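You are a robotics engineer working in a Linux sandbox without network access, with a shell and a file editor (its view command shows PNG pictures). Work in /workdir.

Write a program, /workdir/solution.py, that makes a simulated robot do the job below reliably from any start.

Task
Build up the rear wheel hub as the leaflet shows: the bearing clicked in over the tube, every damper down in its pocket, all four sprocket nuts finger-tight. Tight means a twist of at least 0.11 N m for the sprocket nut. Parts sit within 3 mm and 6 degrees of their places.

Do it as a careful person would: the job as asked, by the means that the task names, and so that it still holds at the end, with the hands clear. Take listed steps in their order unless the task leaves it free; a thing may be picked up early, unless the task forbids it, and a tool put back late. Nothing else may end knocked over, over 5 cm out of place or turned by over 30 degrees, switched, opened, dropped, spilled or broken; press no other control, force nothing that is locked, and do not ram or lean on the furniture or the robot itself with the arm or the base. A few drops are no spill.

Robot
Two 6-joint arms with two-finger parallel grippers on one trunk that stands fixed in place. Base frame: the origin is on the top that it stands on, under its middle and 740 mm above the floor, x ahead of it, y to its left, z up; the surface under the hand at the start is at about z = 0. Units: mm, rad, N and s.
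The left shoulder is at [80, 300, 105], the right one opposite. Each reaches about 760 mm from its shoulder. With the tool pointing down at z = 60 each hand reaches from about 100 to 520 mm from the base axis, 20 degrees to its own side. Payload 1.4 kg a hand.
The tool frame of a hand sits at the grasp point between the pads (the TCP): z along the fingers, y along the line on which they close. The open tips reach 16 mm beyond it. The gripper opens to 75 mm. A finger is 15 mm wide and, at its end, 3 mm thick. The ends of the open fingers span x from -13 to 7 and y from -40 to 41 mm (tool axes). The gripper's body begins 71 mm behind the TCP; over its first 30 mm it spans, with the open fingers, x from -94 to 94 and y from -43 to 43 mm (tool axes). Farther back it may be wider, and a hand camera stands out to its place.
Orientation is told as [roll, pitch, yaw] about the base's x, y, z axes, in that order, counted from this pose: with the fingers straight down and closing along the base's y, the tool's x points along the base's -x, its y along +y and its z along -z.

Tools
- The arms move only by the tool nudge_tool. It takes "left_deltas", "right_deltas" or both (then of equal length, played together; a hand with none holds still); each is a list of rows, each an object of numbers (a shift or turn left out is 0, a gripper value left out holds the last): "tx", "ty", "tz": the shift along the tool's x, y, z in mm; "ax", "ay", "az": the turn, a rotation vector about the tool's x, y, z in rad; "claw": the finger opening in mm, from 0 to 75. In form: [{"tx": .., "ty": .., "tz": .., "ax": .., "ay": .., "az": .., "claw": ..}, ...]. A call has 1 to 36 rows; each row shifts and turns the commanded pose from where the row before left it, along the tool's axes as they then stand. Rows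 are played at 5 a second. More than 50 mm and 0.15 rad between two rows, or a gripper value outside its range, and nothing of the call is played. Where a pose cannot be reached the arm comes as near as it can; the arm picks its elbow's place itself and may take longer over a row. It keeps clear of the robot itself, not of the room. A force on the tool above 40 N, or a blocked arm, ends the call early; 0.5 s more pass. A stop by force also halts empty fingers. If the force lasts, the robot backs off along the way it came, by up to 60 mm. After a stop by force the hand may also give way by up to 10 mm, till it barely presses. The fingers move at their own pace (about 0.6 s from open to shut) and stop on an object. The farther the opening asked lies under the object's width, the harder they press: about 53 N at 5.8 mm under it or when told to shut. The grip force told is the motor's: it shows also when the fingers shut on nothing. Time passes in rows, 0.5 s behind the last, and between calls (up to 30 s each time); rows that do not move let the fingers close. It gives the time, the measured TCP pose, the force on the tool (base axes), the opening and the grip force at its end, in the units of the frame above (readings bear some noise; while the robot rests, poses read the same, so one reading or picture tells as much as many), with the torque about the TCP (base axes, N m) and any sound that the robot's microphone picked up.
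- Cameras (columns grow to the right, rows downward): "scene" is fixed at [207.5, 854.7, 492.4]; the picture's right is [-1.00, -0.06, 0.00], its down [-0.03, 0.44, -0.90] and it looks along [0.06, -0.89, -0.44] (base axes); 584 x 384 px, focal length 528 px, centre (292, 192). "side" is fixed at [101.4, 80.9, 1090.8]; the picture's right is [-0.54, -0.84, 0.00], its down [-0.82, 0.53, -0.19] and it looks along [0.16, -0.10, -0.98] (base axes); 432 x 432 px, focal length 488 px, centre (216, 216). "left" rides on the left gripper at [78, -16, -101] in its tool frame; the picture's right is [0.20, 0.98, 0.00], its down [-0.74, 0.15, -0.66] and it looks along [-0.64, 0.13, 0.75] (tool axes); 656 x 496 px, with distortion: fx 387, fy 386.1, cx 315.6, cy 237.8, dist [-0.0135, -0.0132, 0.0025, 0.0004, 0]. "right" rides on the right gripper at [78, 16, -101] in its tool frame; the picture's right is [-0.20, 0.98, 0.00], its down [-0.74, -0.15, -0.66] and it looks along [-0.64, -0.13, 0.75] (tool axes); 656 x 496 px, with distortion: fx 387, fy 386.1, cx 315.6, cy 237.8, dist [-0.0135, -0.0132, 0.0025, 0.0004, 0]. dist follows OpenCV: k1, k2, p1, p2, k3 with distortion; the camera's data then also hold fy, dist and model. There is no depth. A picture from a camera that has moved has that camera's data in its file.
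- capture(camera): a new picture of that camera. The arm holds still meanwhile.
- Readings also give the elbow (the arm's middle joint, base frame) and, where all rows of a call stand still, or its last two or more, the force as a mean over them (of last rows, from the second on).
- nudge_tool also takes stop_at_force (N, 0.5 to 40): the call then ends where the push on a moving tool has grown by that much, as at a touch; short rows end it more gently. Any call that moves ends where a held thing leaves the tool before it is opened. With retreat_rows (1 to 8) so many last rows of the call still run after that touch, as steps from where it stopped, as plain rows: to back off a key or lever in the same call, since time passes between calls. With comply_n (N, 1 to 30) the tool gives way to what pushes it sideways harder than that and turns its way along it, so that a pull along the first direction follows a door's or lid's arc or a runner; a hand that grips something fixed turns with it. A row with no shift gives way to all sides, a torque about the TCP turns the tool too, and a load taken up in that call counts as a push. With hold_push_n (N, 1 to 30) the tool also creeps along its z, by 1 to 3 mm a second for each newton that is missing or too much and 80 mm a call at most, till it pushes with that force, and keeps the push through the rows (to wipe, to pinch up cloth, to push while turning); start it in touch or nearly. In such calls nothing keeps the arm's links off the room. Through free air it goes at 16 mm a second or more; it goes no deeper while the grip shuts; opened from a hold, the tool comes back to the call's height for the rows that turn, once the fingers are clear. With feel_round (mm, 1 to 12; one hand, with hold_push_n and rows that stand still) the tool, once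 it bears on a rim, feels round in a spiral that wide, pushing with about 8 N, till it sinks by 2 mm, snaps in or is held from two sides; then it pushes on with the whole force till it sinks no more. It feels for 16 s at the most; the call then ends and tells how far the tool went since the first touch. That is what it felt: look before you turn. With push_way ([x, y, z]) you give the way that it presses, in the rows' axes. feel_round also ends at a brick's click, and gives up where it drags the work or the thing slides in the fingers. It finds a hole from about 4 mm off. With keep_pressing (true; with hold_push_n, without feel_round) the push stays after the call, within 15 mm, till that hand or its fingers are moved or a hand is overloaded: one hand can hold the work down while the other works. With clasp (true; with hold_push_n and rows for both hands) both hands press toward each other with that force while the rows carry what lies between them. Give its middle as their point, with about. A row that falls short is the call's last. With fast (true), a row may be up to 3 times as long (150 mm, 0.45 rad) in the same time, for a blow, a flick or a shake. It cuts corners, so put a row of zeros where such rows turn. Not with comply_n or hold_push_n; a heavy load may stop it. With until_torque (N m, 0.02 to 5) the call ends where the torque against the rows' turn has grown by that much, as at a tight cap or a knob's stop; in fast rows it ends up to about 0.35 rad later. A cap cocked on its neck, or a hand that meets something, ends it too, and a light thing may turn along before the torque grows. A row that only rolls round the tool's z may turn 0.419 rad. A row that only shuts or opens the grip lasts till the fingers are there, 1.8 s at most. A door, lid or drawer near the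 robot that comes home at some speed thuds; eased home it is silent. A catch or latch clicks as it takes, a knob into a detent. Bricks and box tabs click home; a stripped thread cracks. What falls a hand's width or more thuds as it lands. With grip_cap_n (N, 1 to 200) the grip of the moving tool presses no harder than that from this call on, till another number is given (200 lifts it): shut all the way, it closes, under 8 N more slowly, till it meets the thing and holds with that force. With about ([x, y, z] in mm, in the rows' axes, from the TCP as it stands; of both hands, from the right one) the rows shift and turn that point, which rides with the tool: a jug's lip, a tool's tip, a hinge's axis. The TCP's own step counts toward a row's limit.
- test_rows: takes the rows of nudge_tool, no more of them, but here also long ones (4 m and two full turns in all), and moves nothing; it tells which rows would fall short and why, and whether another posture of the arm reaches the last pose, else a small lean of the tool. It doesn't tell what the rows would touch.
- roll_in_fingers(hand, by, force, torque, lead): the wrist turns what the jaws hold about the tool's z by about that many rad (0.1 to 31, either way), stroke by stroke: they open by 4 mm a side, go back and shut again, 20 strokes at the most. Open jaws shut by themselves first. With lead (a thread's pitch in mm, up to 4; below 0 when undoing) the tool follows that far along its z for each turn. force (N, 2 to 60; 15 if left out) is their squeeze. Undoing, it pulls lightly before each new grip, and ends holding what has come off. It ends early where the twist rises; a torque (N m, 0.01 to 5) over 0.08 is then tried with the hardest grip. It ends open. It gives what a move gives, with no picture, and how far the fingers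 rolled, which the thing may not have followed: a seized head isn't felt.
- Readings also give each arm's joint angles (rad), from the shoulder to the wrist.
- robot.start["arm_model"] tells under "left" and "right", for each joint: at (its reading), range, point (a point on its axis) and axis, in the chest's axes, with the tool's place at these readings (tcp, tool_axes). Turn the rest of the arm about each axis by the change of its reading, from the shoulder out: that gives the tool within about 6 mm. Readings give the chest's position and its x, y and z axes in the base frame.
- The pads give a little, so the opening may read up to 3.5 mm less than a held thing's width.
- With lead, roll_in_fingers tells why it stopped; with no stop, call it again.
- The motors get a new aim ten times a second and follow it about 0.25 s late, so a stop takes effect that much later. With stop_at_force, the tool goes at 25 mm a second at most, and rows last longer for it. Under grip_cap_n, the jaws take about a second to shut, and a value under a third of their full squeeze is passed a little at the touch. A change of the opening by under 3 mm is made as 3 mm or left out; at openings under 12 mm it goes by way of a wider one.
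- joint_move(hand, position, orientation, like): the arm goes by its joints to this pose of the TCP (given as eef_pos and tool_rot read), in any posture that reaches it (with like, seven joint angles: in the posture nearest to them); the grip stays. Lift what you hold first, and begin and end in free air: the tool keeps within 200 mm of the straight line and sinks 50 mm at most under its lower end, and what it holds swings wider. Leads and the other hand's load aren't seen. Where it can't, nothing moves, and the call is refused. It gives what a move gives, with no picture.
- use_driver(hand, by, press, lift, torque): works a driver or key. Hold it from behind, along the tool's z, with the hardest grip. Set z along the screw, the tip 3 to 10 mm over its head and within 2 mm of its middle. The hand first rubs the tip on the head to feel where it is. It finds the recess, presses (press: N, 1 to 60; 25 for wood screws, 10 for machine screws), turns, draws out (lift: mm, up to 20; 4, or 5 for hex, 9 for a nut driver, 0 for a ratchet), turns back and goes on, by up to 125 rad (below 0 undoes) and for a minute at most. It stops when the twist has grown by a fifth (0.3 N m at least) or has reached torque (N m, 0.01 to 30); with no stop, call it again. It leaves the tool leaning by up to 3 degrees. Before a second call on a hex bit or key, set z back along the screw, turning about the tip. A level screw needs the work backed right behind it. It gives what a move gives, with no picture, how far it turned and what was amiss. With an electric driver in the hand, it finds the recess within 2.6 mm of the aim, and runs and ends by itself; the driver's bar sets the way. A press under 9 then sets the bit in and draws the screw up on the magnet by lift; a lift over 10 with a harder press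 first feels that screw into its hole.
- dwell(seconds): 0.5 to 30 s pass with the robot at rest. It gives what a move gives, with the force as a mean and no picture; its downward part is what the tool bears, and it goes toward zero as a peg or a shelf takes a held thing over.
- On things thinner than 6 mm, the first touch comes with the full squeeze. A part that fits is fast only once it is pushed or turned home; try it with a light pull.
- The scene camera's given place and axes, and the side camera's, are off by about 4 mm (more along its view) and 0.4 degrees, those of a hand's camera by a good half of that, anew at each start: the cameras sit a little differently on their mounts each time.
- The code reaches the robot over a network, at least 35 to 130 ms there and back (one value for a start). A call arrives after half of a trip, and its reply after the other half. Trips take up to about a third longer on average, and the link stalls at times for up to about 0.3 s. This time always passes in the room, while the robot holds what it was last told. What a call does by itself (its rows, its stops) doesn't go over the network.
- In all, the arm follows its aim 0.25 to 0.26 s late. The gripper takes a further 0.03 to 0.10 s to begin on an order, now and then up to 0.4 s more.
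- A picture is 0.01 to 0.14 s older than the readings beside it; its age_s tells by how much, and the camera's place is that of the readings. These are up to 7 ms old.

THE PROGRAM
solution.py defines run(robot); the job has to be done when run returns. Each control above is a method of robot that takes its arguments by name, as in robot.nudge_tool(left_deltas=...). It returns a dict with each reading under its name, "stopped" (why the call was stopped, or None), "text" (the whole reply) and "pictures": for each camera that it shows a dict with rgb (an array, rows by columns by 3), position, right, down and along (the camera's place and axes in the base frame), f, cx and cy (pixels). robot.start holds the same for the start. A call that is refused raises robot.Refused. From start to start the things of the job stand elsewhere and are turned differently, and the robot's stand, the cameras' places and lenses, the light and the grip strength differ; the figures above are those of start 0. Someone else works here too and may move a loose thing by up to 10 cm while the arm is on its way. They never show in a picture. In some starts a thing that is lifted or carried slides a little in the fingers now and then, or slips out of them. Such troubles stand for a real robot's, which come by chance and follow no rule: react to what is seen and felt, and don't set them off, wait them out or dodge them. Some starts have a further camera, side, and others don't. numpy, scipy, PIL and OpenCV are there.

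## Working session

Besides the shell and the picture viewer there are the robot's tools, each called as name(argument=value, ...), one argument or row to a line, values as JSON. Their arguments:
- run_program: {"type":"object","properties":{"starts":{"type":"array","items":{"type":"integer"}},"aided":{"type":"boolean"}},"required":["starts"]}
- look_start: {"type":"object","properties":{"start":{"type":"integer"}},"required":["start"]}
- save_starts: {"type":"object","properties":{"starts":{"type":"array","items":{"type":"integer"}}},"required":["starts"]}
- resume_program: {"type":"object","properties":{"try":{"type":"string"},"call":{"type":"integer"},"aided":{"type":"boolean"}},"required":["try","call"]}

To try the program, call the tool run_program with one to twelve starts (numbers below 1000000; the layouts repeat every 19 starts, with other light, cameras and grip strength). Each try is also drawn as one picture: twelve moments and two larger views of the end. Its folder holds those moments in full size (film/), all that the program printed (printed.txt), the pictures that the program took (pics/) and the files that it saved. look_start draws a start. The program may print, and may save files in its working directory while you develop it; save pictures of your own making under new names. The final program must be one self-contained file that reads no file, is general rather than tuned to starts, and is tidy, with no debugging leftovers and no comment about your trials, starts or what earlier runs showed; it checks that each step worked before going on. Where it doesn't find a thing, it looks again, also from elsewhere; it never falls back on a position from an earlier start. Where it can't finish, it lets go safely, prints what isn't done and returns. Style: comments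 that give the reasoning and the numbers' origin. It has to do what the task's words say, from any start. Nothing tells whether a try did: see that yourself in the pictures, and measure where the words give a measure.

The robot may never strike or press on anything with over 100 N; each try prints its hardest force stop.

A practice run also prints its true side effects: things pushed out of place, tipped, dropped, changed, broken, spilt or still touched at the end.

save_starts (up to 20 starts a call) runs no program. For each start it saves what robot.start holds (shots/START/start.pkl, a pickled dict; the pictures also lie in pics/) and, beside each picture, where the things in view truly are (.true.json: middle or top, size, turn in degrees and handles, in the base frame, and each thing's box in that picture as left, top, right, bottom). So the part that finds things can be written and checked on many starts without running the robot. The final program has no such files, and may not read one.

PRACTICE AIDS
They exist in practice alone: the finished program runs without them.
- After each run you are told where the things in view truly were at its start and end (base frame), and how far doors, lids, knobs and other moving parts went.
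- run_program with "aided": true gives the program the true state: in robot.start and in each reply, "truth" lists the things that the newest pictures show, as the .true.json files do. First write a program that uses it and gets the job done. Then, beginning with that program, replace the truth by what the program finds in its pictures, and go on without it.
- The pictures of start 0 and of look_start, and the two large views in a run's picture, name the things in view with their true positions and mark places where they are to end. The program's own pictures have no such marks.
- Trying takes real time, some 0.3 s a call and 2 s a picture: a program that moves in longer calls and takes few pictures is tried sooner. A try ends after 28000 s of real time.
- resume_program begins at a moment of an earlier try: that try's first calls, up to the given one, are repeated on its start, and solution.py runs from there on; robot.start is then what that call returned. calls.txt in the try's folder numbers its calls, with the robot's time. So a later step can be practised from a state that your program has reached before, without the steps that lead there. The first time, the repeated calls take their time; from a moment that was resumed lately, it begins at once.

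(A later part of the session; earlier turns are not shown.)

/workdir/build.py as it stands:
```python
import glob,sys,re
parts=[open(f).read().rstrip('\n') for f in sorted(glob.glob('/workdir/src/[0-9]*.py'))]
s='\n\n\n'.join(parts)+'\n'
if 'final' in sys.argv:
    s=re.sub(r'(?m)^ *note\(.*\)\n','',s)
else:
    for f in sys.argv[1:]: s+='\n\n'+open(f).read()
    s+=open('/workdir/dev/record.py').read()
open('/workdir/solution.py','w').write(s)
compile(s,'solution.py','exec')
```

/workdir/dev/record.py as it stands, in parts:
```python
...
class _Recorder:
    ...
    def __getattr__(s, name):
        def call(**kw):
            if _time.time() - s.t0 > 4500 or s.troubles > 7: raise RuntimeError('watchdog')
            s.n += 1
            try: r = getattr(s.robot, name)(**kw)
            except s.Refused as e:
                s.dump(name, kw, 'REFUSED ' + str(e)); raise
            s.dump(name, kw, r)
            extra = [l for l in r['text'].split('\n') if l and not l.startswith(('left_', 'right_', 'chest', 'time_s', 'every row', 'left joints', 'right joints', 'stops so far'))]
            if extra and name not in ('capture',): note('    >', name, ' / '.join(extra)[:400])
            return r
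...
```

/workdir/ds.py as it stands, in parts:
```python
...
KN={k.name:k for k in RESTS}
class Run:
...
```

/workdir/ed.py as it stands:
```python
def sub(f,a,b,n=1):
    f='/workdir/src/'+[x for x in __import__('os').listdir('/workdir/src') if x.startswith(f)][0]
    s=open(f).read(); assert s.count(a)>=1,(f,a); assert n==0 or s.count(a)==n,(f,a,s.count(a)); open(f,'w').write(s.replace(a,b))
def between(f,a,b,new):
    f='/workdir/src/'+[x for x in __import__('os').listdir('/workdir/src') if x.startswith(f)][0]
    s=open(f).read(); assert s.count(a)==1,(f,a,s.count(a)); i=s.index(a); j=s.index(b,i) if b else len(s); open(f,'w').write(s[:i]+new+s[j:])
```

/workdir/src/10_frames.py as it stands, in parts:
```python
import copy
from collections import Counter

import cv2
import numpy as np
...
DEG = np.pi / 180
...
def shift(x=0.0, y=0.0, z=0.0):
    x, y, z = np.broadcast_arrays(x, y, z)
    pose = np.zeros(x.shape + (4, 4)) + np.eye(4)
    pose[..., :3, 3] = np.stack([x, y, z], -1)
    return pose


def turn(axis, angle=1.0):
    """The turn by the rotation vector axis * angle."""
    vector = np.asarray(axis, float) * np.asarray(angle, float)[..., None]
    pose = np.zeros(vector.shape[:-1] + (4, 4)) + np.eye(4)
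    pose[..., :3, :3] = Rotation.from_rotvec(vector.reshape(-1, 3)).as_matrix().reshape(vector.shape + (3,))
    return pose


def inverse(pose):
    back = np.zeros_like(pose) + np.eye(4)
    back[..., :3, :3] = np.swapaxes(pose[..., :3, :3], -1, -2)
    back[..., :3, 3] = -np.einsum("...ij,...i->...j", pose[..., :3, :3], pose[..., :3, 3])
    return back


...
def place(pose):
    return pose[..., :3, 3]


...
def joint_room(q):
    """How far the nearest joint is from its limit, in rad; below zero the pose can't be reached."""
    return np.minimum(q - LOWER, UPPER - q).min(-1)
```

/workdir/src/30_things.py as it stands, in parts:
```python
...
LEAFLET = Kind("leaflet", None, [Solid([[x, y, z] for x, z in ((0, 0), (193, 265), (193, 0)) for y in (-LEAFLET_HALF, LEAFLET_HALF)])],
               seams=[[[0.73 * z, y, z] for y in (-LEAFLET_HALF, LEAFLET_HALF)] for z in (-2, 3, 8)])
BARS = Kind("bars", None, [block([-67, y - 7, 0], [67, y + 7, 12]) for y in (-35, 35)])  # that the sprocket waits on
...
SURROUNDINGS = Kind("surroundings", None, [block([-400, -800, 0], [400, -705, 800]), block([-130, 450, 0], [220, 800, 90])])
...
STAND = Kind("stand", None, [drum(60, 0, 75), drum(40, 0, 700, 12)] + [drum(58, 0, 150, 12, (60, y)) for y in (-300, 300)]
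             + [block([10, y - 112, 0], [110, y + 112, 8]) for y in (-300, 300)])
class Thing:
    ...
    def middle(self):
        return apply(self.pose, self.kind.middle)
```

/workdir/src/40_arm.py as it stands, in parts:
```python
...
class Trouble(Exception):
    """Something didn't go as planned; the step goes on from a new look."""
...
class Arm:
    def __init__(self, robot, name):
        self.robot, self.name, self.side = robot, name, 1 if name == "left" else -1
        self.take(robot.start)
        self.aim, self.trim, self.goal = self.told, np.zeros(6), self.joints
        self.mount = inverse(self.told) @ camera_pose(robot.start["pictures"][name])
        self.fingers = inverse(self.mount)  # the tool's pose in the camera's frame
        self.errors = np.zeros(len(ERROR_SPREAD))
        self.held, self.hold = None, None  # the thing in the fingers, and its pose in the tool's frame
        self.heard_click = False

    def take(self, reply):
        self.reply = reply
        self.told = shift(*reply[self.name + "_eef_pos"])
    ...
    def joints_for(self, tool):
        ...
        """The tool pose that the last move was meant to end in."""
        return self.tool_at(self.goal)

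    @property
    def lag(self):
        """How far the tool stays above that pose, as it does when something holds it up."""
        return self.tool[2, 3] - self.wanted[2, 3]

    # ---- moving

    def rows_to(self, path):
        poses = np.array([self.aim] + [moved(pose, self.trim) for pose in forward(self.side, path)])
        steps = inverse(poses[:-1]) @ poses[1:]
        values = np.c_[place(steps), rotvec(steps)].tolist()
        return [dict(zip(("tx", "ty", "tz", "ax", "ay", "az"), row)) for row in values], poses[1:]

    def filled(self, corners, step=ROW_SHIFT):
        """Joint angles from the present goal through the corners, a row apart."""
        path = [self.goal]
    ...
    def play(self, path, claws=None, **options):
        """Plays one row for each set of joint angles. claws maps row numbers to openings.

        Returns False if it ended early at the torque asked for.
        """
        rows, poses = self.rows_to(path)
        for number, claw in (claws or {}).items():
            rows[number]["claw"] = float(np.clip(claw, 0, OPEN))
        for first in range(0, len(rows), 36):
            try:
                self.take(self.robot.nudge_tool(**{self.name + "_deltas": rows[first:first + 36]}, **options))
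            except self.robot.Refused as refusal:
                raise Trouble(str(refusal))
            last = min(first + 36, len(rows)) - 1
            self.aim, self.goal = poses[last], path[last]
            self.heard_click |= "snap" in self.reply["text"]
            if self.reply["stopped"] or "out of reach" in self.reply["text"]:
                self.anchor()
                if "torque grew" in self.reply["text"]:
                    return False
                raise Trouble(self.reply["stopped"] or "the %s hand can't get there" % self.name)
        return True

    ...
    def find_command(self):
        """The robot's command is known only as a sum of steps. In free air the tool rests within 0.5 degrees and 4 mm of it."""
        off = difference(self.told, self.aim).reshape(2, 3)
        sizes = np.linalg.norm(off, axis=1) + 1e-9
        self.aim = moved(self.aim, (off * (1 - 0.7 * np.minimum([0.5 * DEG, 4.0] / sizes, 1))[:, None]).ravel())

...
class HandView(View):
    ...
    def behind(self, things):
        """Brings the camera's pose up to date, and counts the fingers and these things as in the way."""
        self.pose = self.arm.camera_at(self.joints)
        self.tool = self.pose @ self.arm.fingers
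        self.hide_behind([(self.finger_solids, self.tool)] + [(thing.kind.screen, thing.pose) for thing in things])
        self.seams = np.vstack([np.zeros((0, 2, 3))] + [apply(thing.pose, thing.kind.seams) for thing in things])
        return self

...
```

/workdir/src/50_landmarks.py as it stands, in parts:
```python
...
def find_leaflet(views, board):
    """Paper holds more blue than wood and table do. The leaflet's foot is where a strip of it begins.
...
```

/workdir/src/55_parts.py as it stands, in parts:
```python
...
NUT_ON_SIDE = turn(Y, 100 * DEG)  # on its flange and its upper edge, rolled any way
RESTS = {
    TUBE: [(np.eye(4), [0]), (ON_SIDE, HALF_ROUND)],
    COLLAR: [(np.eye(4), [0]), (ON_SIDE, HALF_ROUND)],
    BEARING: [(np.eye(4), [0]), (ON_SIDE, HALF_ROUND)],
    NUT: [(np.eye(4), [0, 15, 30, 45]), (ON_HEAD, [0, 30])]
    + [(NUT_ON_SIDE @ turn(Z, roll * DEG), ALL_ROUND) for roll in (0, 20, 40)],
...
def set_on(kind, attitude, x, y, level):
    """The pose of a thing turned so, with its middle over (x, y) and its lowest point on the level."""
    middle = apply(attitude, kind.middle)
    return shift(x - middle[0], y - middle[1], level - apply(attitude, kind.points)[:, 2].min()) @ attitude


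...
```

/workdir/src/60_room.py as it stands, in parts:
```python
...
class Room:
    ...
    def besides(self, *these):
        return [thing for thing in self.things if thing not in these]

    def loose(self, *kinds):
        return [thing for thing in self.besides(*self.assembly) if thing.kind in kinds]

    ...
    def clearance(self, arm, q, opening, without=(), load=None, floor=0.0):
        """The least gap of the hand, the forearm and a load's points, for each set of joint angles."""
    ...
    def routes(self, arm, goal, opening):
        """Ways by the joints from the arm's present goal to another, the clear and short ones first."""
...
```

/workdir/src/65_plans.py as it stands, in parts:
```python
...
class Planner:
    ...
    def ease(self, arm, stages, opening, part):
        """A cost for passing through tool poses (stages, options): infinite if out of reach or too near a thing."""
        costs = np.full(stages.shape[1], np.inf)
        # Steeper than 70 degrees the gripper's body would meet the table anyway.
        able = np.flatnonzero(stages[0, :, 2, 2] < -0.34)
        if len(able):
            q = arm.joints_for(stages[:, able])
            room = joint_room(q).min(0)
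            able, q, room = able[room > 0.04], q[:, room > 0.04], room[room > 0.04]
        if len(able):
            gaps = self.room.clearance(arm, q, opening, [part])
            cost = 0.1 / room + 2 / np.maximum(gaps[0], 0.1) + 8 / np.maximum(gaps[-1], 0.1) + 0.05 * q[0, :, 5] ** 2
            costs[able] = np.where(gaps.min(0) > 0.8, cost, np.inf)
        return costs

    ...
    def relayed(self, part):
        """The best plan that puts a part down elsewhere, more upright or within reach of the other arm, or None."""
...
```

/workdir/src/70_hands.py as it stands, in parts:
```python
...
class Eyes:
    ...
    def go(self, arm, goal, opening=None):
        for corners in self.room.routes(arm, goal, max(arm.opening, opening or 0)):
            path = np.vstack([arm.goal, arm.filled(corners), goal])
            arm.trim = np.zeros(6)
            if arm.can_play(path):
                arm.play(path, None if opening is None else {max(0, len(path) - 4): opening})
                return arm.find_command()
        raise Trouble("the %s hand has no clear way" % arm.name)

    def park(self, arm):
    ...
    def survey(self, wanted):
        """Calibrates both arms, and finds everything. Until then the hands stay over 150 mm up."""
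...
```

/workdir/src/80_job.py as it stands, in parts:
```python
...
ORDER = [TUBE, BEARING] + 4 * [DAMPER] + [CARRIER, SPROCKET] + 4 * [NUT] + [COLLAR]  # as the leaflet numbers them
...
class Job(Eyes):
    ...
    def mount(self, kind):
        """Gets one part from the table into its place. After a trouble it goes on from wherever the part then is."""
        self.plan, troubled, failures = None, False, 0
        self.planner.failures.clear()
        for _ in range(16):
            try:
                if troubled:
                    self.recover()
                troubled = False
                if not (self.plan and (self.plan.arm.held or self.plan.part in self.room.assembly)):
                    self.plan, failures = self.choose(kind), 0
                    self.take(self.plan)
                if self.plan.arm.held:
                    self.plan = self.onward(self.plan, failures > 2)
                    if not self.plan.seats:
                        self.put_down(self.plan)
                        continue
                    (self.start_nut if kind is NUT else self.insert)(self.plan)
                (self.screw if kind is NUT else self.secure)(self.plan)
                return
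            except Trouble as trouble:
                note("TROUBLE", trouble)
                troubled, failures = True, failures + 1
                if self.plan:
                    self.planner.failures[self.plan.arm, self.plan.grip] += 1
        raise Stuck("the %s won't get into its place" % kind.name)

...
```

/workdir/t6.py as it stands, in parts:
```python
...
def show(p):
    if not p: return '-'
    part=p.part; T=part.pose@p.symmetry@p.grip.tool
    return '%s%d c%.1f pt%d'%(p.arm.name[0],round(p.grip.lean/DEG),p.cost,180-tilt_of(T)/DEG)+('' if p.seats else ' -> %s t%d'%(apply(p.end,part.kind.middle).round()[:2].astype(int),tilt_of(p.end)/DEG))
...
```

```bash
cd /workdir && python3 - <<'E'
from ed import *
sub('40','''        self.heard_click = False

    def take(''','''        self.heard_click = False
        self.barred = []  # joint angles that the robot wouldn't go to

    def take(''')
sub('40','''    # ---- moving

''','''    def leeway(self, q):
        """The joints' room, but none near angles that are barred."""
        return joint_room(q) * (np.abs(q[..., None, :] - np.reshape(self.barred, (-1, 6))).max(-1) > 0.2).all(-1)

    # ---- moving

''')
sub('40','''                raise Trouble(self.reply["stopped"] or "the %s hand''','''                self.barred.append(self.joints)
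                raise Trouble(self.reply["stopped"] or "the %s hand''')
sub('65','''            room = joint_room(q).min(0)
''','''            room = arm.leeway(q).min(0)
''')
sub('70','''        for corners in self.room.routes(arm, goal, max(arm.opening, opening or 0)):
''','''        for corners in islice(self.room.routes(arm, goal, max(arm.opening, opening or 0)), 8):
''')
sub('70','''                return arm.find_command()
''','''                return arm.find_command()
        arm.barred.append(goal)
''')
sub('10','from collections import Counter\n','from collections import Counter\nfrom itertools import islice\n')
sub('80','''        self.planner.failures.clear()
''','''        self.planner.failures.clear()
        for arm in self.arms:
            arm.barred = []
''')
E
cat > t33.py <<'E'
# awkward parts under perturbation
from t6 import *
name=sys.argv[1]; kind=KN[sys.argv[2]]; at=np.array(list(map(float,sys.argv[3:5]))); r=Run(name); room=r.room
job=ck(name+'/survey'); room=job.room; arms=[r.arms['right'],r.arms['left']]; P=Planner(room,arms)
if not room.loose(LEAFLET): room.things+=find_leaflet([v.behind(room.besides(room.board,room.mat)) for v in r.survey()],room.board)
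for t in room.things: t.kind={k.name:k for k in (STAND,SURROUNDINGS,BARS)}.get(t.kind.name,t.kind)
part=min(room.loose(kind),key=lambda p:np.linalg.norm(p.middle[:2]-at))
for o in room.loose(*RESTS):
    if ORDER.index(o.kind)<ORDER.index(kind) or o.kind is kind and o is not part: room.things.remove(o)
rng=np.random.default_rng(0); yaw0=float(sys.argv[5]); m=part.middle.copy(); p0=part.pose.copy(); print(m,place(inverse(room.board.pose)@shift(*m)))
for k in range(int(sys.argv[6])):
    dx,dy=rng.normal(0,1.5,2)*(k>0); yaw=yaw0+rng.normal(0,5)*(k>0); roll=rng.normal(0,10)*(k>0)
    part.pose=set_on(kind,turn(Z,yaw*DEG)@NUT_ON_SIDE@turn(Z,roll*DEG),m[0]+dx,m[1]+dy,0) if yaw0<900 else shift(dx,dy)@p0
    t=time.time(); q=P.relayed(part); out=show(q)
    if q: out+=' end' if q.grip.closing[2]**2>.5 else ''; out+=' gap %.1f'%room.clearance(q.arm,q.arm.joints_for(part.pose@q.symmetry@q.grip.tool),q.grip.opening,[part])+' open %.0f'%q.grip.opening
    print('%.1f %.1f yaw %d roll %d'%(dx,dy,yaw,roll),out,'%.0fs'%(time.time()-t),flush=True)
E
(python3 t33.py 037_start63 nut 503 -27 -12 8 > /tmp/o1 2>&1 &) ; python3 t33.py 037_start67 nut 203 -209 158 5; python3 t33.py 037_start67 nut 503 209 0 3;  cat /tmp/o1
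```

```text
[ 201.85 -209.43    7.49] [-146.77 -366.2     7.49]
0.0 -0.0 yaw 158 roll 0 r-66 c40.3 pt34 -> [310   0] t9 gap 2.6 open 20 3s
-0.8 0.5 yaw 164 roll 9 r-72 c41.0 pt29 -> [310   0] t20 gap 1.1 open 26 3s
-1.1 -1.9 yaw 154 roll 0 r54 c38.4 pt46 -> [250 -60] t9 gap 1.6 open 26 3s
-3.5 -0.3 yaw 151 roll -7 r-72 c40.4 pt29 -> [310   0] t20 gap 1.6 open 26 3s
-0.8 -0.5 yaw 160 roll 10 l66 c41.5 pt34 -> [250   0] t20 gap 1.2 open 26 3s
[502.06 209.35   8.1 ] [157.58  49.58   8.1 ]
0.0 -0.0 yaw 0 roll 0 l-114 c57.4 pt14 -> [150 -60] t89 gap 4.5 open 26 3s
-0.8 0.5 yaw 6 roll 9 l-114 c57.7 pt14 -> [150 -60] t90 gap 3.0 open 26 3s
-1.1 -1.9 yaw -3 roll 0 l-114 c57.5 pt14 -> [150 -60] t89 gap 4.4 open 26 3s
[503.3  -27.29   7.4 ] [149.1  -74.05   7.4 ]
0.0 -0.0 yaw -12 roll 0 r-108 c57.8 pt16 -> [150   0] t90 gap 1.4 open 26 3s
-0.8 0.5 yaw -5 roll 9 r-108 c57.3 pt12 -> [150   0] t89 gap 2.7 open 26 3s
-1.1 -1.9 yaw -15 roll 0 r-102 c56.9 pt15 -> [150 -60] t90 gap 1.7 open 26 3s
-3.5 -0.3 yaw -18 roll -7 r-108 c58.8 pt10 -> [150   0] t90 gap 2.4 open 20 3s
-0.8 -0.5 yaw -9 roll 10 r-108 c57.2 pt12 -> [150   0] t89 gap 2.4 open 26 3s
-0.2 2.0 yaw -15 roll 3 r-102 c57.3 pt18 -> [150 -60] t90 gap 1.3 open 26 3s
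1.4 0.1 yaw -15 roll -9 r-114 c57.9 pt15 -> [150  60] t90 gap 2.9 open 26 3s
-0.7 0.3 yaw -17 roll -2 r-108 c58.2 pt14 -> [150   0] t90 gap 1.1 open 26 3s
```

```bash
cd /workdir && grep checkpoint runs/036_start57/log.txt | tr '\n' ' '; tail -1 runs/036_start57/log.txt; for s in 42 44 48 56; do tail -1 runs/036_start$s/log.txt; done; tail -2 runs/036_start57/calls.txt; cat t31.py; nproc; free -g
```

```text
[32 356s] checkpoint survey [69 470s] checkpoint left12 [102 537s] checkpoint left11 [141 629s] checkpoint left10 [170 687s] checkpoint left9 [205 755s] checkpoint left8 [254 856s] checkpoint left7 [277 905s] checkpoint left6 [303 970s] checkpoint left5 [388 1555s] checkpoint left4 [462 1943s] checkpoint left3 [536 2401s] checkpoint left2 [626 2973s] checkpoint left1 [659 3044s] checkpoint left0 [661 3047s] end
[432 2106s] end
[1178 4500s] end
[700 4510s] end
[852 4153s] end
660 957.1 s test_rows
661 960.3 s nudge_tool
# lenient replay of a recorded run from a checkpoint, synced by captures
from ds import *
import sys,lib
cv2.setNumThreads(1)
class Lenient(Replay):
    def __getattr__(s,name):
        def call(**kw):
            if name=='test_rows': return {'text':'every row is in reach'}
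            while s.n+1<len(s.calls) and s.calls[s.n+1][0]=='test_rows': s.n+=1
            if name=='capture':
                while s.n+1<len(s.calls) and s.calls[s.n+1][0]!='capture': s.n+=1
                if s.n+1>=len(s.calls) or s.calls[s.n+1][1]!=kw: raise EndOfReplay(s.n)
                s.n+=1; return s.calls[s.n][2]
            if s.n+1>=len(s.calls): raise EndOfReplay(s.n)
            if s.calls[s.n+1][0]=='nudge_tool': s.n+=1; return s.calls[s.n][2]
            return dict(next(c[2] for c in s.calls[s.n::-1] if c[0]=='nudge_tool'),stopped=None,text='')
        return call
def job_at(name,ckname,R):
    job=lib._load(f'/workdir/runs/{name}/{ckname}.ck',R,Job); room=job.room
    if not isinstance(room.mat,Thing):
        room.mat=Thing(MAT,shift(*place(room.mat)[:2])@turn(Z,yaw_of(room.board.pose))); room.things+=[room.mat,Thing(SURROUNDINGS,room.board.pose)]
    return job
if __name__=='__main__':
  name=sys.argv[1]; R=Lenient(name)
  def note(*a):
    if str(a[0])=='view': return
    if str(a[0])=='TROUBLE': print(R.n,*a); raise EndOfReplay(R.n)
    print(R.n,*[round(x,2) if isinstance(x,float) else x for x in a],flush=True)
  lib.note=note; np.set_printoptions(legacy='1.25',precision=1)
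  for c in sys.argv[2:]:
    if not os.path.exists(f'/workdir/runs/{name}/{c}.ck'): continue
    job=job_at(name,c,R)
    try: job.mount(job.to_do[0])
    except EndOfReplay as e: print('END',e)
2
               total        used        free      shared  buff/cache   available
Mem:               3           0           3           0           0           3
Swap:              0           0           0
```

```bash
cd /workdir && sed -i 's/_time.time() - s.t0 > 4500 or s.troubles > 7/_time.time() - s.t0 > 5400 or s.n > 1150 or s.troubles > 7/' dev/record.py && python3 build.py && python3 lint.py | tail -5; timeout 200 python3 t31.py 036_start57 left12 left5 2>&1 | cut -c1-140 | tail -22
```

```text
unused s in persistent_load
unused globals ['NUT_ON_SIDE', '_io', '_load', '_os', '_sys']
unused methods ['persistent_id']
unread attrs []
unknown []
364   tighten 0.12 free 0.05 along 0.83 15.9
366   base wheel 0.64 117 [ 0.   0.1 -0.1 -0.4 -1.2  1.1]
366   tighten 0.13 free 0.05 along 1.66 15.9
368   base wheel 0.65 117 [-0.   0.1 -0.2 -0.6 -1.1  1.1]
368   tighten 0.21 free 0.05 along 1.76 15.7
370   base wheel 0.67 120 [-0.   0.1 -0.4 -0.1 -1.4  1.2]
370   tighten 0.16 free 0.05 along 1.99 15.7
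372   base wheel 0.67 123 [-0.   0.1 -0.3 -0.  -1.6  1.2]
372   tighten 0.1 free 0.05 along 1.92 15.7
374   base wheel 0.65 120 [-0.1  0.1  0.2 -0.6 -1.5  1. ]
374   tighten -0.09 free 0.05 along 1.42 15.4
376   base wheel 0.65 116 [-0.   0.1  0.1 -1.4 -0.3  1.2]
376   tighten 0.06 free 0.05 along 1.46 15.4
377   base wheel 0.65 115 [-0.1  0.1  0.1 -1.4 -0.4  1.1]
377   nut depth 12.3 guess 13.58 0.75 0.77 15.4 0.06
380   base wheel 0.64 114 [-0.1  0.   1.4  0.5  0.2  1.6]
382   base wheel 0.61 109 [-0.1  0.1  0.2  1.  -0.5  1.6]
382   tighten 0.21 free 0.05 along 1.2 11.9
384   base wheel 0.58 105 [-0.1  0.1 -0.4  0.8 -1.1  1.1]
384   tighten 0.33 free 0.05 along 1.84 12.2
385   base wheel 0.59 106 [-0.1  0.1 -0.5  1.  -1.1  1.3]
385   nut depth 12.11 guess 11.2 0.74 0.75 12.2 0.33
```

```bash
cd /workdir && (nohup sh -c 'while true; do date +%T; ps -eo pid,rss,pcpu,time,args --sort=-pcpu | head -9 | cut -c1-110; free -m | sed -n 2p; sleep 120; done' > /tmp/top.log 2>&1 &) ; rm -rf src_038; cp -r src src_038
```

```text
(no output)
```

run_program(
  starts=[80,82,86,83,94,77],
)

```text
start 80: the program ran to its end; ended at 1097 s after 729 calls; force stops 1, the hardest at 40 N; side effects: none; picture: runs/038_start80/film.png
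truly, at the start (base frame, mm): long distance tube middle [179.0, -45.0, 9.0], turned 90.0 degrees; black rubber damper middle [451.0, -82.0, 22.0], turned -175.0 degrees; black rubber damper middle [444.0, -199.0, 22.0], turned -81.0 degrees; black rubber damper middle [478.0, -393.0, 22.0], turned 82.0 degrees; black rubber damper middle [444.0, -476.0, 16.0], turned -105.0 degrees; sprocket carrier middle [280.0, 70.0, 33.0], turned -90.0 degrees; gold sprocket middle [392.0, 182.0, 29.0], turned -90.0 degrees; short black axle collar middle [234.0, -347.0, 24.0], turned 61.0 degrees; orange wheel bearing middle [109.0, -122.0, 6.0], turned -48.0 degrees; sprocket nut middle [507.0, 32.0, 7.0], turned 178.0 degrees; sprocket nut middle [418.0, 14.0, 19.0], turned -159.0 degrees; sprocket nut middle [197.0, -205.0, 7.0], turned 68.0 degrees; sprocket nut middle [286.0, -386.0, 19.0], turned 149.0 degrees; orange shop t-shirt middle [408.0, 483.0, 44.0], its own corners (two of the hem, then the upper outer ends) [[400.0, 577.0, 3.0], [426.0, 473.0, 2.0], [279.0, 564.0, 12.0], [467.0, 552.0, 1.0]], the middle of its top edge [376.0, 373.0, 5.0], 12% lying open; rear wheel hub middle [315.0, -90.0, 49.0], turned -90.0 degrees; hub parts board middle [350.0, -90.0, 13.0], turned -90.0 degrees
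truly, at the end (base frame, mm): long distance tube middle [316.0, -90.0, 48.0], turned 89.0 degrees; black rubber damper middle [277.0, -89.0, 72.0], turned 179.0 degrees; black rubber damper middle [315.0, -130.0, 72.0], turned -92.0 degrees; black rubber damper middle [317.0, -51.0, 72.0], turned 90.0 degrees; black rubber damper middle [355.0, -91.0, 72.0], turned -2.0 degrees; sprocket carrier middle [316.0, -90.0, 89.0], turned 178.0 degrees; gold sprocket middle [317.0, -90.0, 94.0], turned -91.0 degrees; short black axle collar middle [316.0, -90.0, 103.0], turned 148.0 degrees; orange wheel bearing middle [316.0, -90.0, 76.0], turned -2.0 degrees; sprocket nut middle [349.0, -60.0, 103.0], turned -119.0 degrees; sprocket nut middle [286.0, -57.0, 103.0], turned -75.0 degrees; sprocket nut middle [347.0, -123.0, 103.0], turned 177.0 degrees; sprocket nut middle [283.0, -121.0, 103.0], turned -52.0 degrees; orange shop t-shirt middle [408.0, 483.0, 44.0], its own corners (two of the hem, then the upper outer ends) [[400.0, 577.0, 3.0], [426.0, 473.0, 2.0], [279.0, 564.0, 12.0], [467.0, 552.0, 1.0]], the middle of its top edge [376.0, 373.0, 5.0], 12% lying open; rear wheel hub middle [316.0, -90.0, 49.0], turned -90.0 degrees; hub parts board middle [350.0, -90.0, 13.0], turned -90.0 degrees

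start 82: the program ran to its end; ended at 885 s after 563 calls; force stops 0; side effects: none; picture: runs/038_start82/film.png
truly, at the start (base frame, mm): long distance tube middle [175.0, -115.0, 22.0], turned 116.0 degrees; black rubber damper middle [426.0, -86.0, 22.0], turned 96.0 degrees; black rubber damper middle [300.0, -101.0, 22.0], turned 162.0 degrees; black rubber damper middle [412.0, -202.0, 22.0], turned -90.0 degrees; black rubber damper middle [415.0, -291.0, 22.0], turned -44.0 degrees; sprocket carrier middle [280.0, 220.0, 33.0], turned -90.0 degrees; gold sprocket middle [392.0, 332.0, 29.0], turned -90.0 degrees; short black axle collar middle [197.0, -256.0, 12.0], turned 27.0 degrees; orange wheel bearing middle [224.0, -163.0, 18.0], turned -161.0 degrees; sprocket nut middle [499.0, -14.0, 8.0], turned -12.0 degrees; sprocket nut middle [428.0, 172.0, 19.0], turned -175.0 degrees; sprocket nut middle [169.0, 20.0, 7.0], turned -124.0 degrees; sprocket nut middle [504.0, -184.0, 7.0], turned -61.0 degrees; rear wheel hub middle [315.0, 60.0, 49.0], turned -90.0 degrees; hub parts board middle [350.0, 60.0, 13.0], turned -90.0 degrees; hub leaflet middle [627.0, 71.0, 133.0], turned -89.0 degrees
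truly, at the end (base frame, mm): long distance tube middle [315.0, 59.0, 48.0], turned 133.0 degrees; black rubber damper middle [276.0, 60.0, 72.0], turned -180.0 degrees; black rubber damper middle [315.0, 21.0, 72.0], turned -90.0 degrees; black rubber damper middle [315.0, 98.0, 72.0], turned 91.0 degrees; black rubber damper middle [354.0, 60.0, 72.0], turned 0.0 degrees; sprocket carrier middle [315.0, 60.0, 89.0], turned -90.0 degrees; gold sprocket middle [272.0, 107.0, 90.0], turned -163.0 degrees; short black axle collar middle [197.0, -256.0, 12.0], turned 27.0 degrees; orange wheel bearing middle [315.0, 60.0, 76.0], turned -77.0 degrees; sprocket nut middle [499.0, -14.0, 8.0], turned -12.0 degrees; sprocket nut middle [428.0, 172.0, 19.0], turned -175.0 degrees; sprocket nut middle [169.0, 20.0, 7.0], turned -124.0 degrees; sprocket nut middle [504.0, -184.0, 7.0], turned -61.0 degrees; rear wheel hub middle [315.0, 60.0, 49.0], turned -90.0 degrees; orange shop t-shirt middle [408.0, 633.0, 44.0], its own corners (two of the hem, then the upper outer ends) [[400.0, 727.0, 3.0], [426.0, 623.0, 2.0], [279.0, 714.0, 12.0], [467.0, 702.0, 1.0]], the middle of its top edge [376.0, 523.0, 5.0], 12% lying open; hub parts board middle [350.0, 60.0, 13.0], turned -90.0 degrees
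stopped: no sprocket is to be found. Not done: sprocket, nut, nut, nut, nut, collar.

start 86: the program ran to its end; ended at 911 s after 593 calls; force stops 0; side effects: none; picture: runs/038_start86/film.png
truly, at the start (base frame, mm): long distance tube middle [183.0, 35.0, 22.0], turned 89.0 degrees; black rubber damper middle [495.0, 107.0, 17.0], turned -4.0 degrees; black rubber damper middle [310.0, -54.0, 22.0], turned 114.0 degrees; black rubber damper middle [283.0, -222.0, 19.0], turned 177.0 degrees; black rubber damper middle [404.0, -232.0, 10.0], turned 65.0 degrees; sprocket carrier middle [280.0, 320.0, 33.0], turned -90.0 degrees; gold sprocket middle [392.0, 432.0, 29.0], turned -90.0 degrees; short black axle collar middle [257.0, -139.0, 24.0], turned 69.0 degrees; orange wheel bearing middle [198.0, -41.0, 12.0], turned 1.0 degrees; sprocket nut middle [506.0, 208.0, 8.0], turned -3.0 degrees; sprocket nut middle [378.0, 27.0, 19.0], turned -14.0 degrees; sprocket nut middle [140.0, 76.0, 7.0], turned -170.0 degrees; sprocket nut middle [204.0, -209.0, 8.0], turned 75.0 degrees; rear wheel hub middle [315.0, 160.0, 49.0], turned -90.0 degrees; hub parts board middle [350.0, 160.0, 13.0], turned -90.0 degrees; hub leaflet middle [623.0, 179.0, 133.0], turned -90.0 degrees
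truly, at the end (base frame, mm): long distance tube middle [316.0, 160.0, 48.0], turned 134.0 degrees; black rubber damper middle [354.0, 159.0, 72.0], turned -1.0 degrees; black rubber damper middle [316.0, 199.0, 72.0], turned 89.0 degrees; black rubber damper middle [315.0, 121.0, 72.0], turned -91.0 degrees; black rubber damper middle [276.0, 161.0, 72.0], turned 179.0 degrees; sprocket carrier middle [316.0, 160.0, 89.0], turned -92.0 degrees; gold sprocket middle [315.0, 159.0, 94.0], turned 178.0 degrees; short black axle collar middle [257.0, -139.0, 24.0], turned 69.0 degrees; orange wheel bearing middle [315.0, 160.0, 76.0], turned -14.0 degrees; sprocket nut middle [283.0, 129.0, 103.0], turned -117.0 degrees; sprocket nut middle [285.0, 193.0, 103.0], turned -169.0 degrees; sprocket nut middle [349.0, 190.0, 103.0], turned -57.0 degrees; sprocket nut middle [204.0, -209.0, 8.0], turned 75.0 degrees; rear wheel hub middle [315.0, 160.0, 49.0], turned -90.0 degrees; hub parts board middle [350.0, 160.0, 13.0], turned -90.0 degrees
                                                                  ^^^^^^^^^^^^^^^^^^^^^^^^^^^^^^
RuntimeError: watchdog

start 83: the program ran to its end; ended at 994 s after 653 calls; force stops 0; side effects: none; picture: runs/038_start83/film.png
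truly, at the start (base frame, mm): long distance tube middle [185.0, -161.0, 9.0], turned 90.0 degrees; black rubber damper middle [461.0, 5.0, 22.0], turned -55.0 degrees; black rubber damper middle [299.0, -205.0, 22.0], turned 12.0 degrees; black rubber damper middle [480.0, -290.0, 22.0], turned 121.0 degrees; black rubber damper middle [308.0, -335.0, 22.0], turned 169.0 degrees; sprocket carrier middle [280.0, 170.0, 33.0], turned -90.0 degrees; gold sprocket middle [392.0, 282.0, 29.0], turned -90.0 degrees; short black axle collar middle [204.0, -261.0, 12.0], turned 142.0 degrees; orange wheel bearing middle [198.0, -20.0, 12.0], turned 81.0 degrees; sprocket nut middle [305.0, -137.0, 19.0], turned 170.0 degrees; sprocket nut middle [422.0, -69.0, 19.0], turned -31.0 degrees; sprocket nut middle [103.0, -39.0, 7.0], turned 161.0 degrees; sprocket nut middle [350.0, -256.0, 19.0], turned -70.0 degrees; orange shop t-shirt middle [408.0, 583.0, 44.0], its own corners (two of the hem, then the upper outer ends) [[400.0, 677.0, 3.0], [426.0, 573.0, 2.0], [279.0, 664.0, 12.0], [467.0, 652.0, 1.0]], the middle of its top edge [376.0, 473.0, 5.0], 12% lying open; rear wheel hub middle [315.0, 10.0, 49.0], turned -90.0 degrees; hub parts board middle [350.0, 10.0, 13.0], turned -90.0 degrees
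truly, at the end (base frame, mm): long distance tube middle [316.0, 10.0, 48.0], turned 120.0 degrees; black rubber damper middle [355.0, 11.0, 72.0], turned 0.0 degrees; black rubber damper middle [314.0, -29.0, 72.0], turned -91.0 degrees; black rubber damper middle [315.0, 50.0, 72.0], turned 90.0 degrees; black rubber damper middle [276.0, 12.0, 72.0], turned 179.0 degrees; sprocket carrier middle [314.0, 12.0, 89.0], turned 179.0 degrees; gold sprocket middle [314.0, 12.0, 94.0], turned -91.0 degrees; short black axle collar middle [315.0, 11.0, 103.0], turned -24.0 degrees; orange wheel bearing middle [316.0, 10.0, 76.0], turned 140.0 degrees; sprocket nut middle [282.0, -20.0, 103.0], turned -36.0 degrees; sprocket nut middle [346.0, -21.0, 103.0], turned 71.0 degrees; sprocket nut middle [347.0, 43.0, 103.0], turned -54.0 degrees; sprocket nut middle [283.0, 44.0, 103.0], turned 165.0 degrees; orange shop t-shirt middle [408.0, 583.0, 44.0], its own corners (two of the hem, then the upper outer ends) [[400.0, 677.0, 3.0], [426.0, 573.0, 2.0], [279.0, 664.0, 12.0], [467.0, 652.0, 1.0]], the middle of its top edge [376.0, 473.0, 5.0], 12% lying open; rear wheel hub middle [316.0, 10.0, 49.0], turned -90.0 degrees; hub parts board middle [350.0, 10.0, 13.0], turned -90.0 degrees

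start 94: the program ran to its end; ended at 1512 s after 914 calls; force stops 0; side effects: none; picture: runs/038_start94/film.png
truly, at the start (base frame, mm): long distance tube middle [179.0, 89.0, 22.0], turned -57.0 degrees; black rubber damper middle [498.0, 6.0, 19.0], turned -19.0 degrees; black rubber damper middle [373.0, -153.0, 22.0], turned -163.0 degrees; black rubber damper middle [270.0, -319.0, 18.0], turned 113.0 degrees; black rubber damper middle [475.0, -202.0, 22.0], turned -57.0 degrees; sprocket carrier middle [280.0, 220.0, 33.0], turned -90.0 degrees; gold sprocket middle [392.0, 332.0, 29.0], turned -90.0 degrees; short black axle collar middle [186.0, -231.0, 11.0], turned 90.0 degrees; orange wheel bearing middle [143.0, -27.0, 6.0], turned 71.0 degrees; sprocket nut middle [460.0, -94.0, 19.0], turned -4.0 degrees; sprocket nut middle [381.0, -82.0, 19.0], turned -72.0 degrees; sprocket nut middle [231.0, -146.0, 19.0], turned -27.0 degrees; sprocket nut middle [442.0, -332.0, 7.0], turned 88.0 degrees; rear wheel hub middle [315.0, 60.0, 49.0], turned -90.0 degrees; hub parts board middle [350.0, 60.0, 13.0], turned -90.0 degrees; hub leaflet middle [625.0, 60.0, 133.0], turned -90.0 degrees
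truly, at the end (base frame, mm): long distance tube middle [315.0, 61.0, 48.0], turned -29.0 degrees; black rubber damper middle [313.0, 22.0, 72.0], turned -91.0 degrees; black rubber damper middle [275.0, 62.0, 72.0], turned 179.0 degrees; black rubber damper middle [354.0, 59.0, 72.0], turned -2.0 degrees; sprocket carrier middle [314.0, 61.0, 89.0], turned 178.0 degrees; gold sprocket middle [314.0, 61.0, 94.0], turned 178.0 degrees; short black axle collar middle [186.0, -231.0, 11.0], turned 90.0 degrees; orange wheel bearing middle [314.0, 61.0, 76.0], turned 145.0 degrees; sprocket nut middle [339.0, 112.0, 105.0], turned 10.0 degrees; sprocket nut middle [344.0, 28.0, 103.0], turned -30.0 degrees; sprocket nut middle [283.0, 94.0, 103.0], turned 85.0 degrees; sprocket nut middle [281.0, 30.0, 103.0], turned 166.0 degrees; hub leaflet middle [625.0, 60.0, 133.0], turned -90.0 degrees; rear wheel hub middle [314.0, 61.0, 49.0], turned -91.0 degrees; orange shop t-shirt middle [408.0, 633.0, 44.0], its own corners (two of the hem, then the upper outer ends) [[400.0, 727.0, 3.0], [426.0, 623.0, 2.0], [279.0, 714.0, 12.0], [467.0, 702.0, 1.0]], the middle of its top edge [376.0, 523.0, 5.0], 12% lying open; hub parts board middle [350.0, 60.0, 13.0], turned -90.0 degrees
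                                                                  ^^^^^^^^^^^^^^^^^^^^^^^^^^^^^^
RuntimeError: watchdog

start 77: the program ran to its end; ended at 942 s after 612 calls; force stops 0; side effects: none; picture: runs/038_start77/film.png
truly, at the start (base frame, mm): long distance tube middle [185.0, -19.0, 22.0], turned -82.0 degrees; black rubber damper middle [463.0, 2.0, 22.0], turned 144.0 degrees; black rubber damper middle [430.0, -95.0, 22.0], turned -2.0 degrees; black rubber damper middle [328.0, -197.0, 22.0], turned 109.0 degrees; black rubber damper middle [256.0, -323.0, 17.0], turned -67.0 degrees; sprocket carrier middle [280.0, 220.0, 33.0], turned -90.0 degrees; gold sprocket middle [392.0, 332.0, 29.0], turned -90.0 degrees; short black axle collar middle [180.0, -202.0, 12.0], turned 69.0 degrees; orange wheel bearing middle [148.0, -94.0, 6.0], turned -161.0 degrees; sprocket nut middle [319.0, -135.0, 19.0], turned 179.0 degrees; sprocket nut middle [377.0, -51.0, 19.0], turned -150.0 degrees; sprocket nut middle [203.0, 97.0, 7.0], turned -133.0 degrees; sprocket nut middle [417.0, -330.0, 7.0], turned -48.0 degrees; rear wheel hub middle [315.0, 60.0, 49.0], turned -90.0 degrees; hub parts board middle [350.0, 60.0, 13.0], turned -90.0 degrees; orange shop t-shirt middle [408.0, 633.0, 44.0], its own corners (two of the hem, then the upper outer ends) [[400.0, 727.0, 3.0], [426.0, 623.0, 2.0], [279.0, 714.0, 12.0], [467.0, 702.0, 1.0]], the middle of its top edge [376.0, 523.0, 5.0], 12% lying open
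truly, at the end (base frame, mm): long distance tube middle [316.0, 59.0, 48.0], turned -52.0 degrees; black rubber damper middle [276.0, 59.0, 72.0], turned 179.0 degrees; black rubber damper middle [316.0, 20.0, 72.0], turned -90.0 degrees; black rubber damper middle [355.0, 58.0, 72.0], turned 0.0 degrees; sprocket carrier middle [316.0, 58.0, 89.0], turned 179.0 degrees; gold sprocket middle [316.0, 58.0, 94.0], turned 179.0 degrees; short black axle collar middle [316.0, 58.0, 103.0], turned 99.0 degrees; orange wheel bearing middle [316.0, 59.0, 76.0], turned 110.0 degrees; sprocket nut middle [284.0, 27.0, 103.0], turned -125.0 degrees; sprocket nut middle [285.0, 91.0, 103.0], turned 54.0 degrees; sprocket nut middle [349.0, 89.0, 103.0], turned 153.0 degrees; sprocket nut middle [347.0, 26.0, 103.0], turned -29.0 degrees; rear wheel hub middle [316.0, 59.0, 49.0], turned -89.0 degrees; orange shop t-shirt middle [408.0, 633.0, 44.0], its own corners (two of the hem, then the upper outer ends) [[400.0, 727.0, 3.0], [426.0, 623.0, 2.0], [279.0, 714.0, 12.0], [467.0, 702.0, 1.0]], the middle of its top edge [376.0, 523.0, 5.0], 12% lying open; hub parts board middle [350.0, 60.0, 13.0], turned -90.0 degrees
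```

```bash
cd /workdir; pkill -f "ps -eo" ; sed -n '1,12p;56,78p;166,176p' /tmp/top.log; for s in 80 82 86 83 94 77; do echo == $s; grep -h "checkpoint\|TROUBLE\|stopped in" runs/038_start$s/log.txt | sed 's/checkpoint //' | cut -c1-90 | tr '\n' ' '; echo; done
```

```text
19:50:44
  PID   RSS %CPU     TIME COMMAND
 2846     0  0.8 00:03:36 [kdamond.0]
    1 14628  0.5 00:02:43 /process_api --firecracker-init --addr 0.0.0.0:2024 --max-ws-buffer-size 32768 --blo
   43     0  0.0 00:00:09 [khugepaged]
  446  1124  0.0 00:00:08 line_io_tools/binary_backend --uid 1000 --gid 1000 --startup-timeout 60 --env {"AWS_
 8845     0  0.0 00:00:00 [kworker/0:1-events]
 8103     0  0.0 00:00:00 [kworker/1:1-virtio_vsock]
   15     0  0.0 00:00:03 [rcu_preempt]
Mem:            3984         381        3255          13         581        3603
19:52:44
20:00:44
  PID   RSS %CPU     TIME COMMAND
 2846     0  0.8 00:03:39 [kdamond.0]
Mem:            3984        2389        1307          13         523        1595
20:02:44
  PID   RSS %CPU     TIME COMMAND
 2846     0  0.8 00:03:40 [kdamond.0]
Mem:            3984        2383        1287          13         549        1601
20:04:44
20:20:44
  PID   RSS %CPU     TIME COMMAND
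 2846     0  0.8 00:03:49 [kdamond.0]
    1 19912  0.5 00:02:54 /process_api --firecracker-init --addr 0.0.0.0:2024 --max-ws-buffer-size 32768 --blo
Mem:            3984        2043        1891          13         287        1940
== 80
[32 156s] survey [68 281s] TROUBLE the right hand has no clear way [87 333s] TROUBLE the tube has tipped in the fingers [116 411s] left12 [145 465s] left11 [176 523s] left10 [207 594s] left9 [238 663s] left8 [267 720s] left7 [288 765s] left6 [319 845s] left5 [375 1281s]     > nudge_tool stopped in row 26 (right hand): the torque grew by the amount [388 1324s] left4 [400 1344s]     > nudge_tool stopped in row 1 (left hand): the force on the tool passed it [400 1344s] TROUBLE stopped in row 1 (left hand): the force on the tool passed its limit a [463 1733s]     > nudge_tool stopped in row 13 (left hand): the torque grew by the amount  [472 1757s] left3 [541 2170s]     > nudge_tool stopped in row 12 (right hand): the torque grew by the amount [553 2223s]     > nudge_tool stopped in row 2 (right hand): the torque grew by the amount  [560 2242s] left2 [601 2371s] TROUBLE the nut lies otherwise than it seemed [670 2875s]     > nudge_tool stopped in row 10 (right hand): the held thing left the tool; [670 2875s] TROUBLE stopped in row 10 (right hand): the held thing left the tool; the comm [681 2904s]     > nudge_tool stopped in row 3 (right hand): the torque grew by the amount  [690 2934s] left1 [727 3031s] left0 
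== 82
[32 147s] survey [67 234s] left12 [79 258s]     > nudge_tool stopped in row 6 (right hand): the held thing left the tool; th [79 258s] TROUBLE stopped in row 6 (right hand): the held thing left the tool; the command [117 346s] left11 [147 407s] left10 [176 462s] left9 [211 531s] left8 [245 608s] left7 [268 654s] left6 [281 678s]     > nudge_tool stopped in row 16 (left hand): the held thing left the tool; t [281 678s] TROUBLE stopped in row 16 (left hand): the held thing left the tool; the comman 
== 86
[32 161s] survey [65 243s] left12 [94 303s] left11 [123 368s] left10 [156 433s] left9 [189 493s] left8 [234 596s] left7 [255 637s] left6 [277 682s] left5 [332 1055s]     > nudge_tool stopped in row 13 (left hand): the torque grew by the amount  [350 1120s]     > nudge_tool stopped in row 4 (left hand): the torque grew by the amount a [359 1141s] left4 [412 1450s]     > nudge_tool stopped in row 18 (left hand): the torque grew by the amount  [427 1491s] left3 [435 1509s] TROUBLE the left hand has no clear way [444 1527s] TROUBLE the left hand has no clear way [450 1546s] TROUBLE the nut lies otherwise than it seemed [456 1561s] TROUBLE the nut lies otherwise than it seemed [544 2017s]     > nudge_tool stopped in row 17 (left hand): the torque grew by the amount  [553 2038s] left2 [553 2040s] TROUBLE the nut can't be reached as it seems to lie [562 2070s] TROUBLE the nut lies otherwise than it seemed [566 2079s] TROUBLE the nut lies otherwise than it seemed [572 2094s] TROUBLE the right hand can't get there [579 2118s] TROUBLE the nut lies otherwise than it seemed [585 2136s] TROUBLE the nut lies otherwise than it seemed [586 2140s] TROUBLE the nut can't be reached as it seems to lie [593 2158s] TROUBLE the nut lies otherwise than it seemed 
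== 83
[32 139s] survey [39 179s] TROUBLE the right hand has no clear way [98 345s] left12 [131 413s] left11 [160 474s] left10 [192 538s] left9 [224 612s] left8 [256 681s] left7 [281 730s] left6 [303 772s] left5 [357 1191s]     > nudge_tool stopped in row 36 (right hand): the torque grew by the amount [368 1221s] left4 [441 1575s]     > nudge_tool stopped in row 26 (left hand): the torque grew by the amount  [452 1609s] left3 [506 1936s]     > nudge_tool stopped in row 3 (right hand): the torque grew by the amount  [515 1965s] left2 [581 2437s]     > nudge_tool stopped in row 11 (left hand): the torque grew by the amount  [592 2473s] left1 [617 2543s] TROUBLE the collar has tipped in the fingers [627 2580s] TROUBLE the right hand can't get there [651 2645s] left0 
== 94
[32 195s] survey [73 323s] left12 [103 393s] left11 [136 465s] left10 [169 530s] left9 [203 617s] left8 [208 629s] TROUBLE the damper isn't where it was [293 836s] left7 [315 889s] left6 [336 937s] left5 [390 1246s]     > nudge_tool stopped in row 3 (left hand): the torque grew by the amount a [403 1289s] left4 [408 1299s] TROUBLE the nut isn't where it was [477 1696s]     > nudge_tool stopped in row 3 (right hand): the torque grew by the amount  [488 1731s] left3 [569 2332s]     > nudge_tool stopped in row 9 (right hand): the torque grew by the amount  [584 2384s] left2 [681 2846s] TROUBLE the fingers have missed the nut [685 2855s] TROUBLE the nut has come off its stud [702 2897s] TROUBLE the nut can't be reached as it seems to lie [727 2960s] TROUBLE the nut can't be reached as it seems to lie [781 3096s] TROUBLE the nut can't be reached as it seems to lie [892 3328s] TROUBLE the nut lies otherwise than it seemed [893 3333s] TROUBLE the nut can't be reached as it seems to lie [914 3390s] TROUBLE the nut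 isn't where it was 
== 77
[32 142s] survey [67 235s] left12 [96 296s] left11 [128 366s] left10 [159 431s] left9 [192 492s] left8 [226 562s] left7 [249 610s] left6 [271 658s] left5 [320 972s]     > nudge_tool stopped in row 26 (left hand): the torque grew by the amount a [331 996s] left4 [375 1203s] TROUBLE the fingers have missed the nut [397 1458s]     > nudge_tool stopped in row 21 (right hand): the torque grew by the amount [410 1492s] left3 [413 1497s] TROUBLE the nut lies otherwise than it seemed [419 1506s] TROUBLE the nut lies otherwise than it seemed [487 1913s]     > nudge_tool stopped in row 4 (right hand): the torque grew by the amount  [498 1948s] left2 [565 2379s]     > nudge_tool stopped in row 21 (left hand): the torque grew by the amount  [576 2414s] left1 [610 2505s] left0 
```

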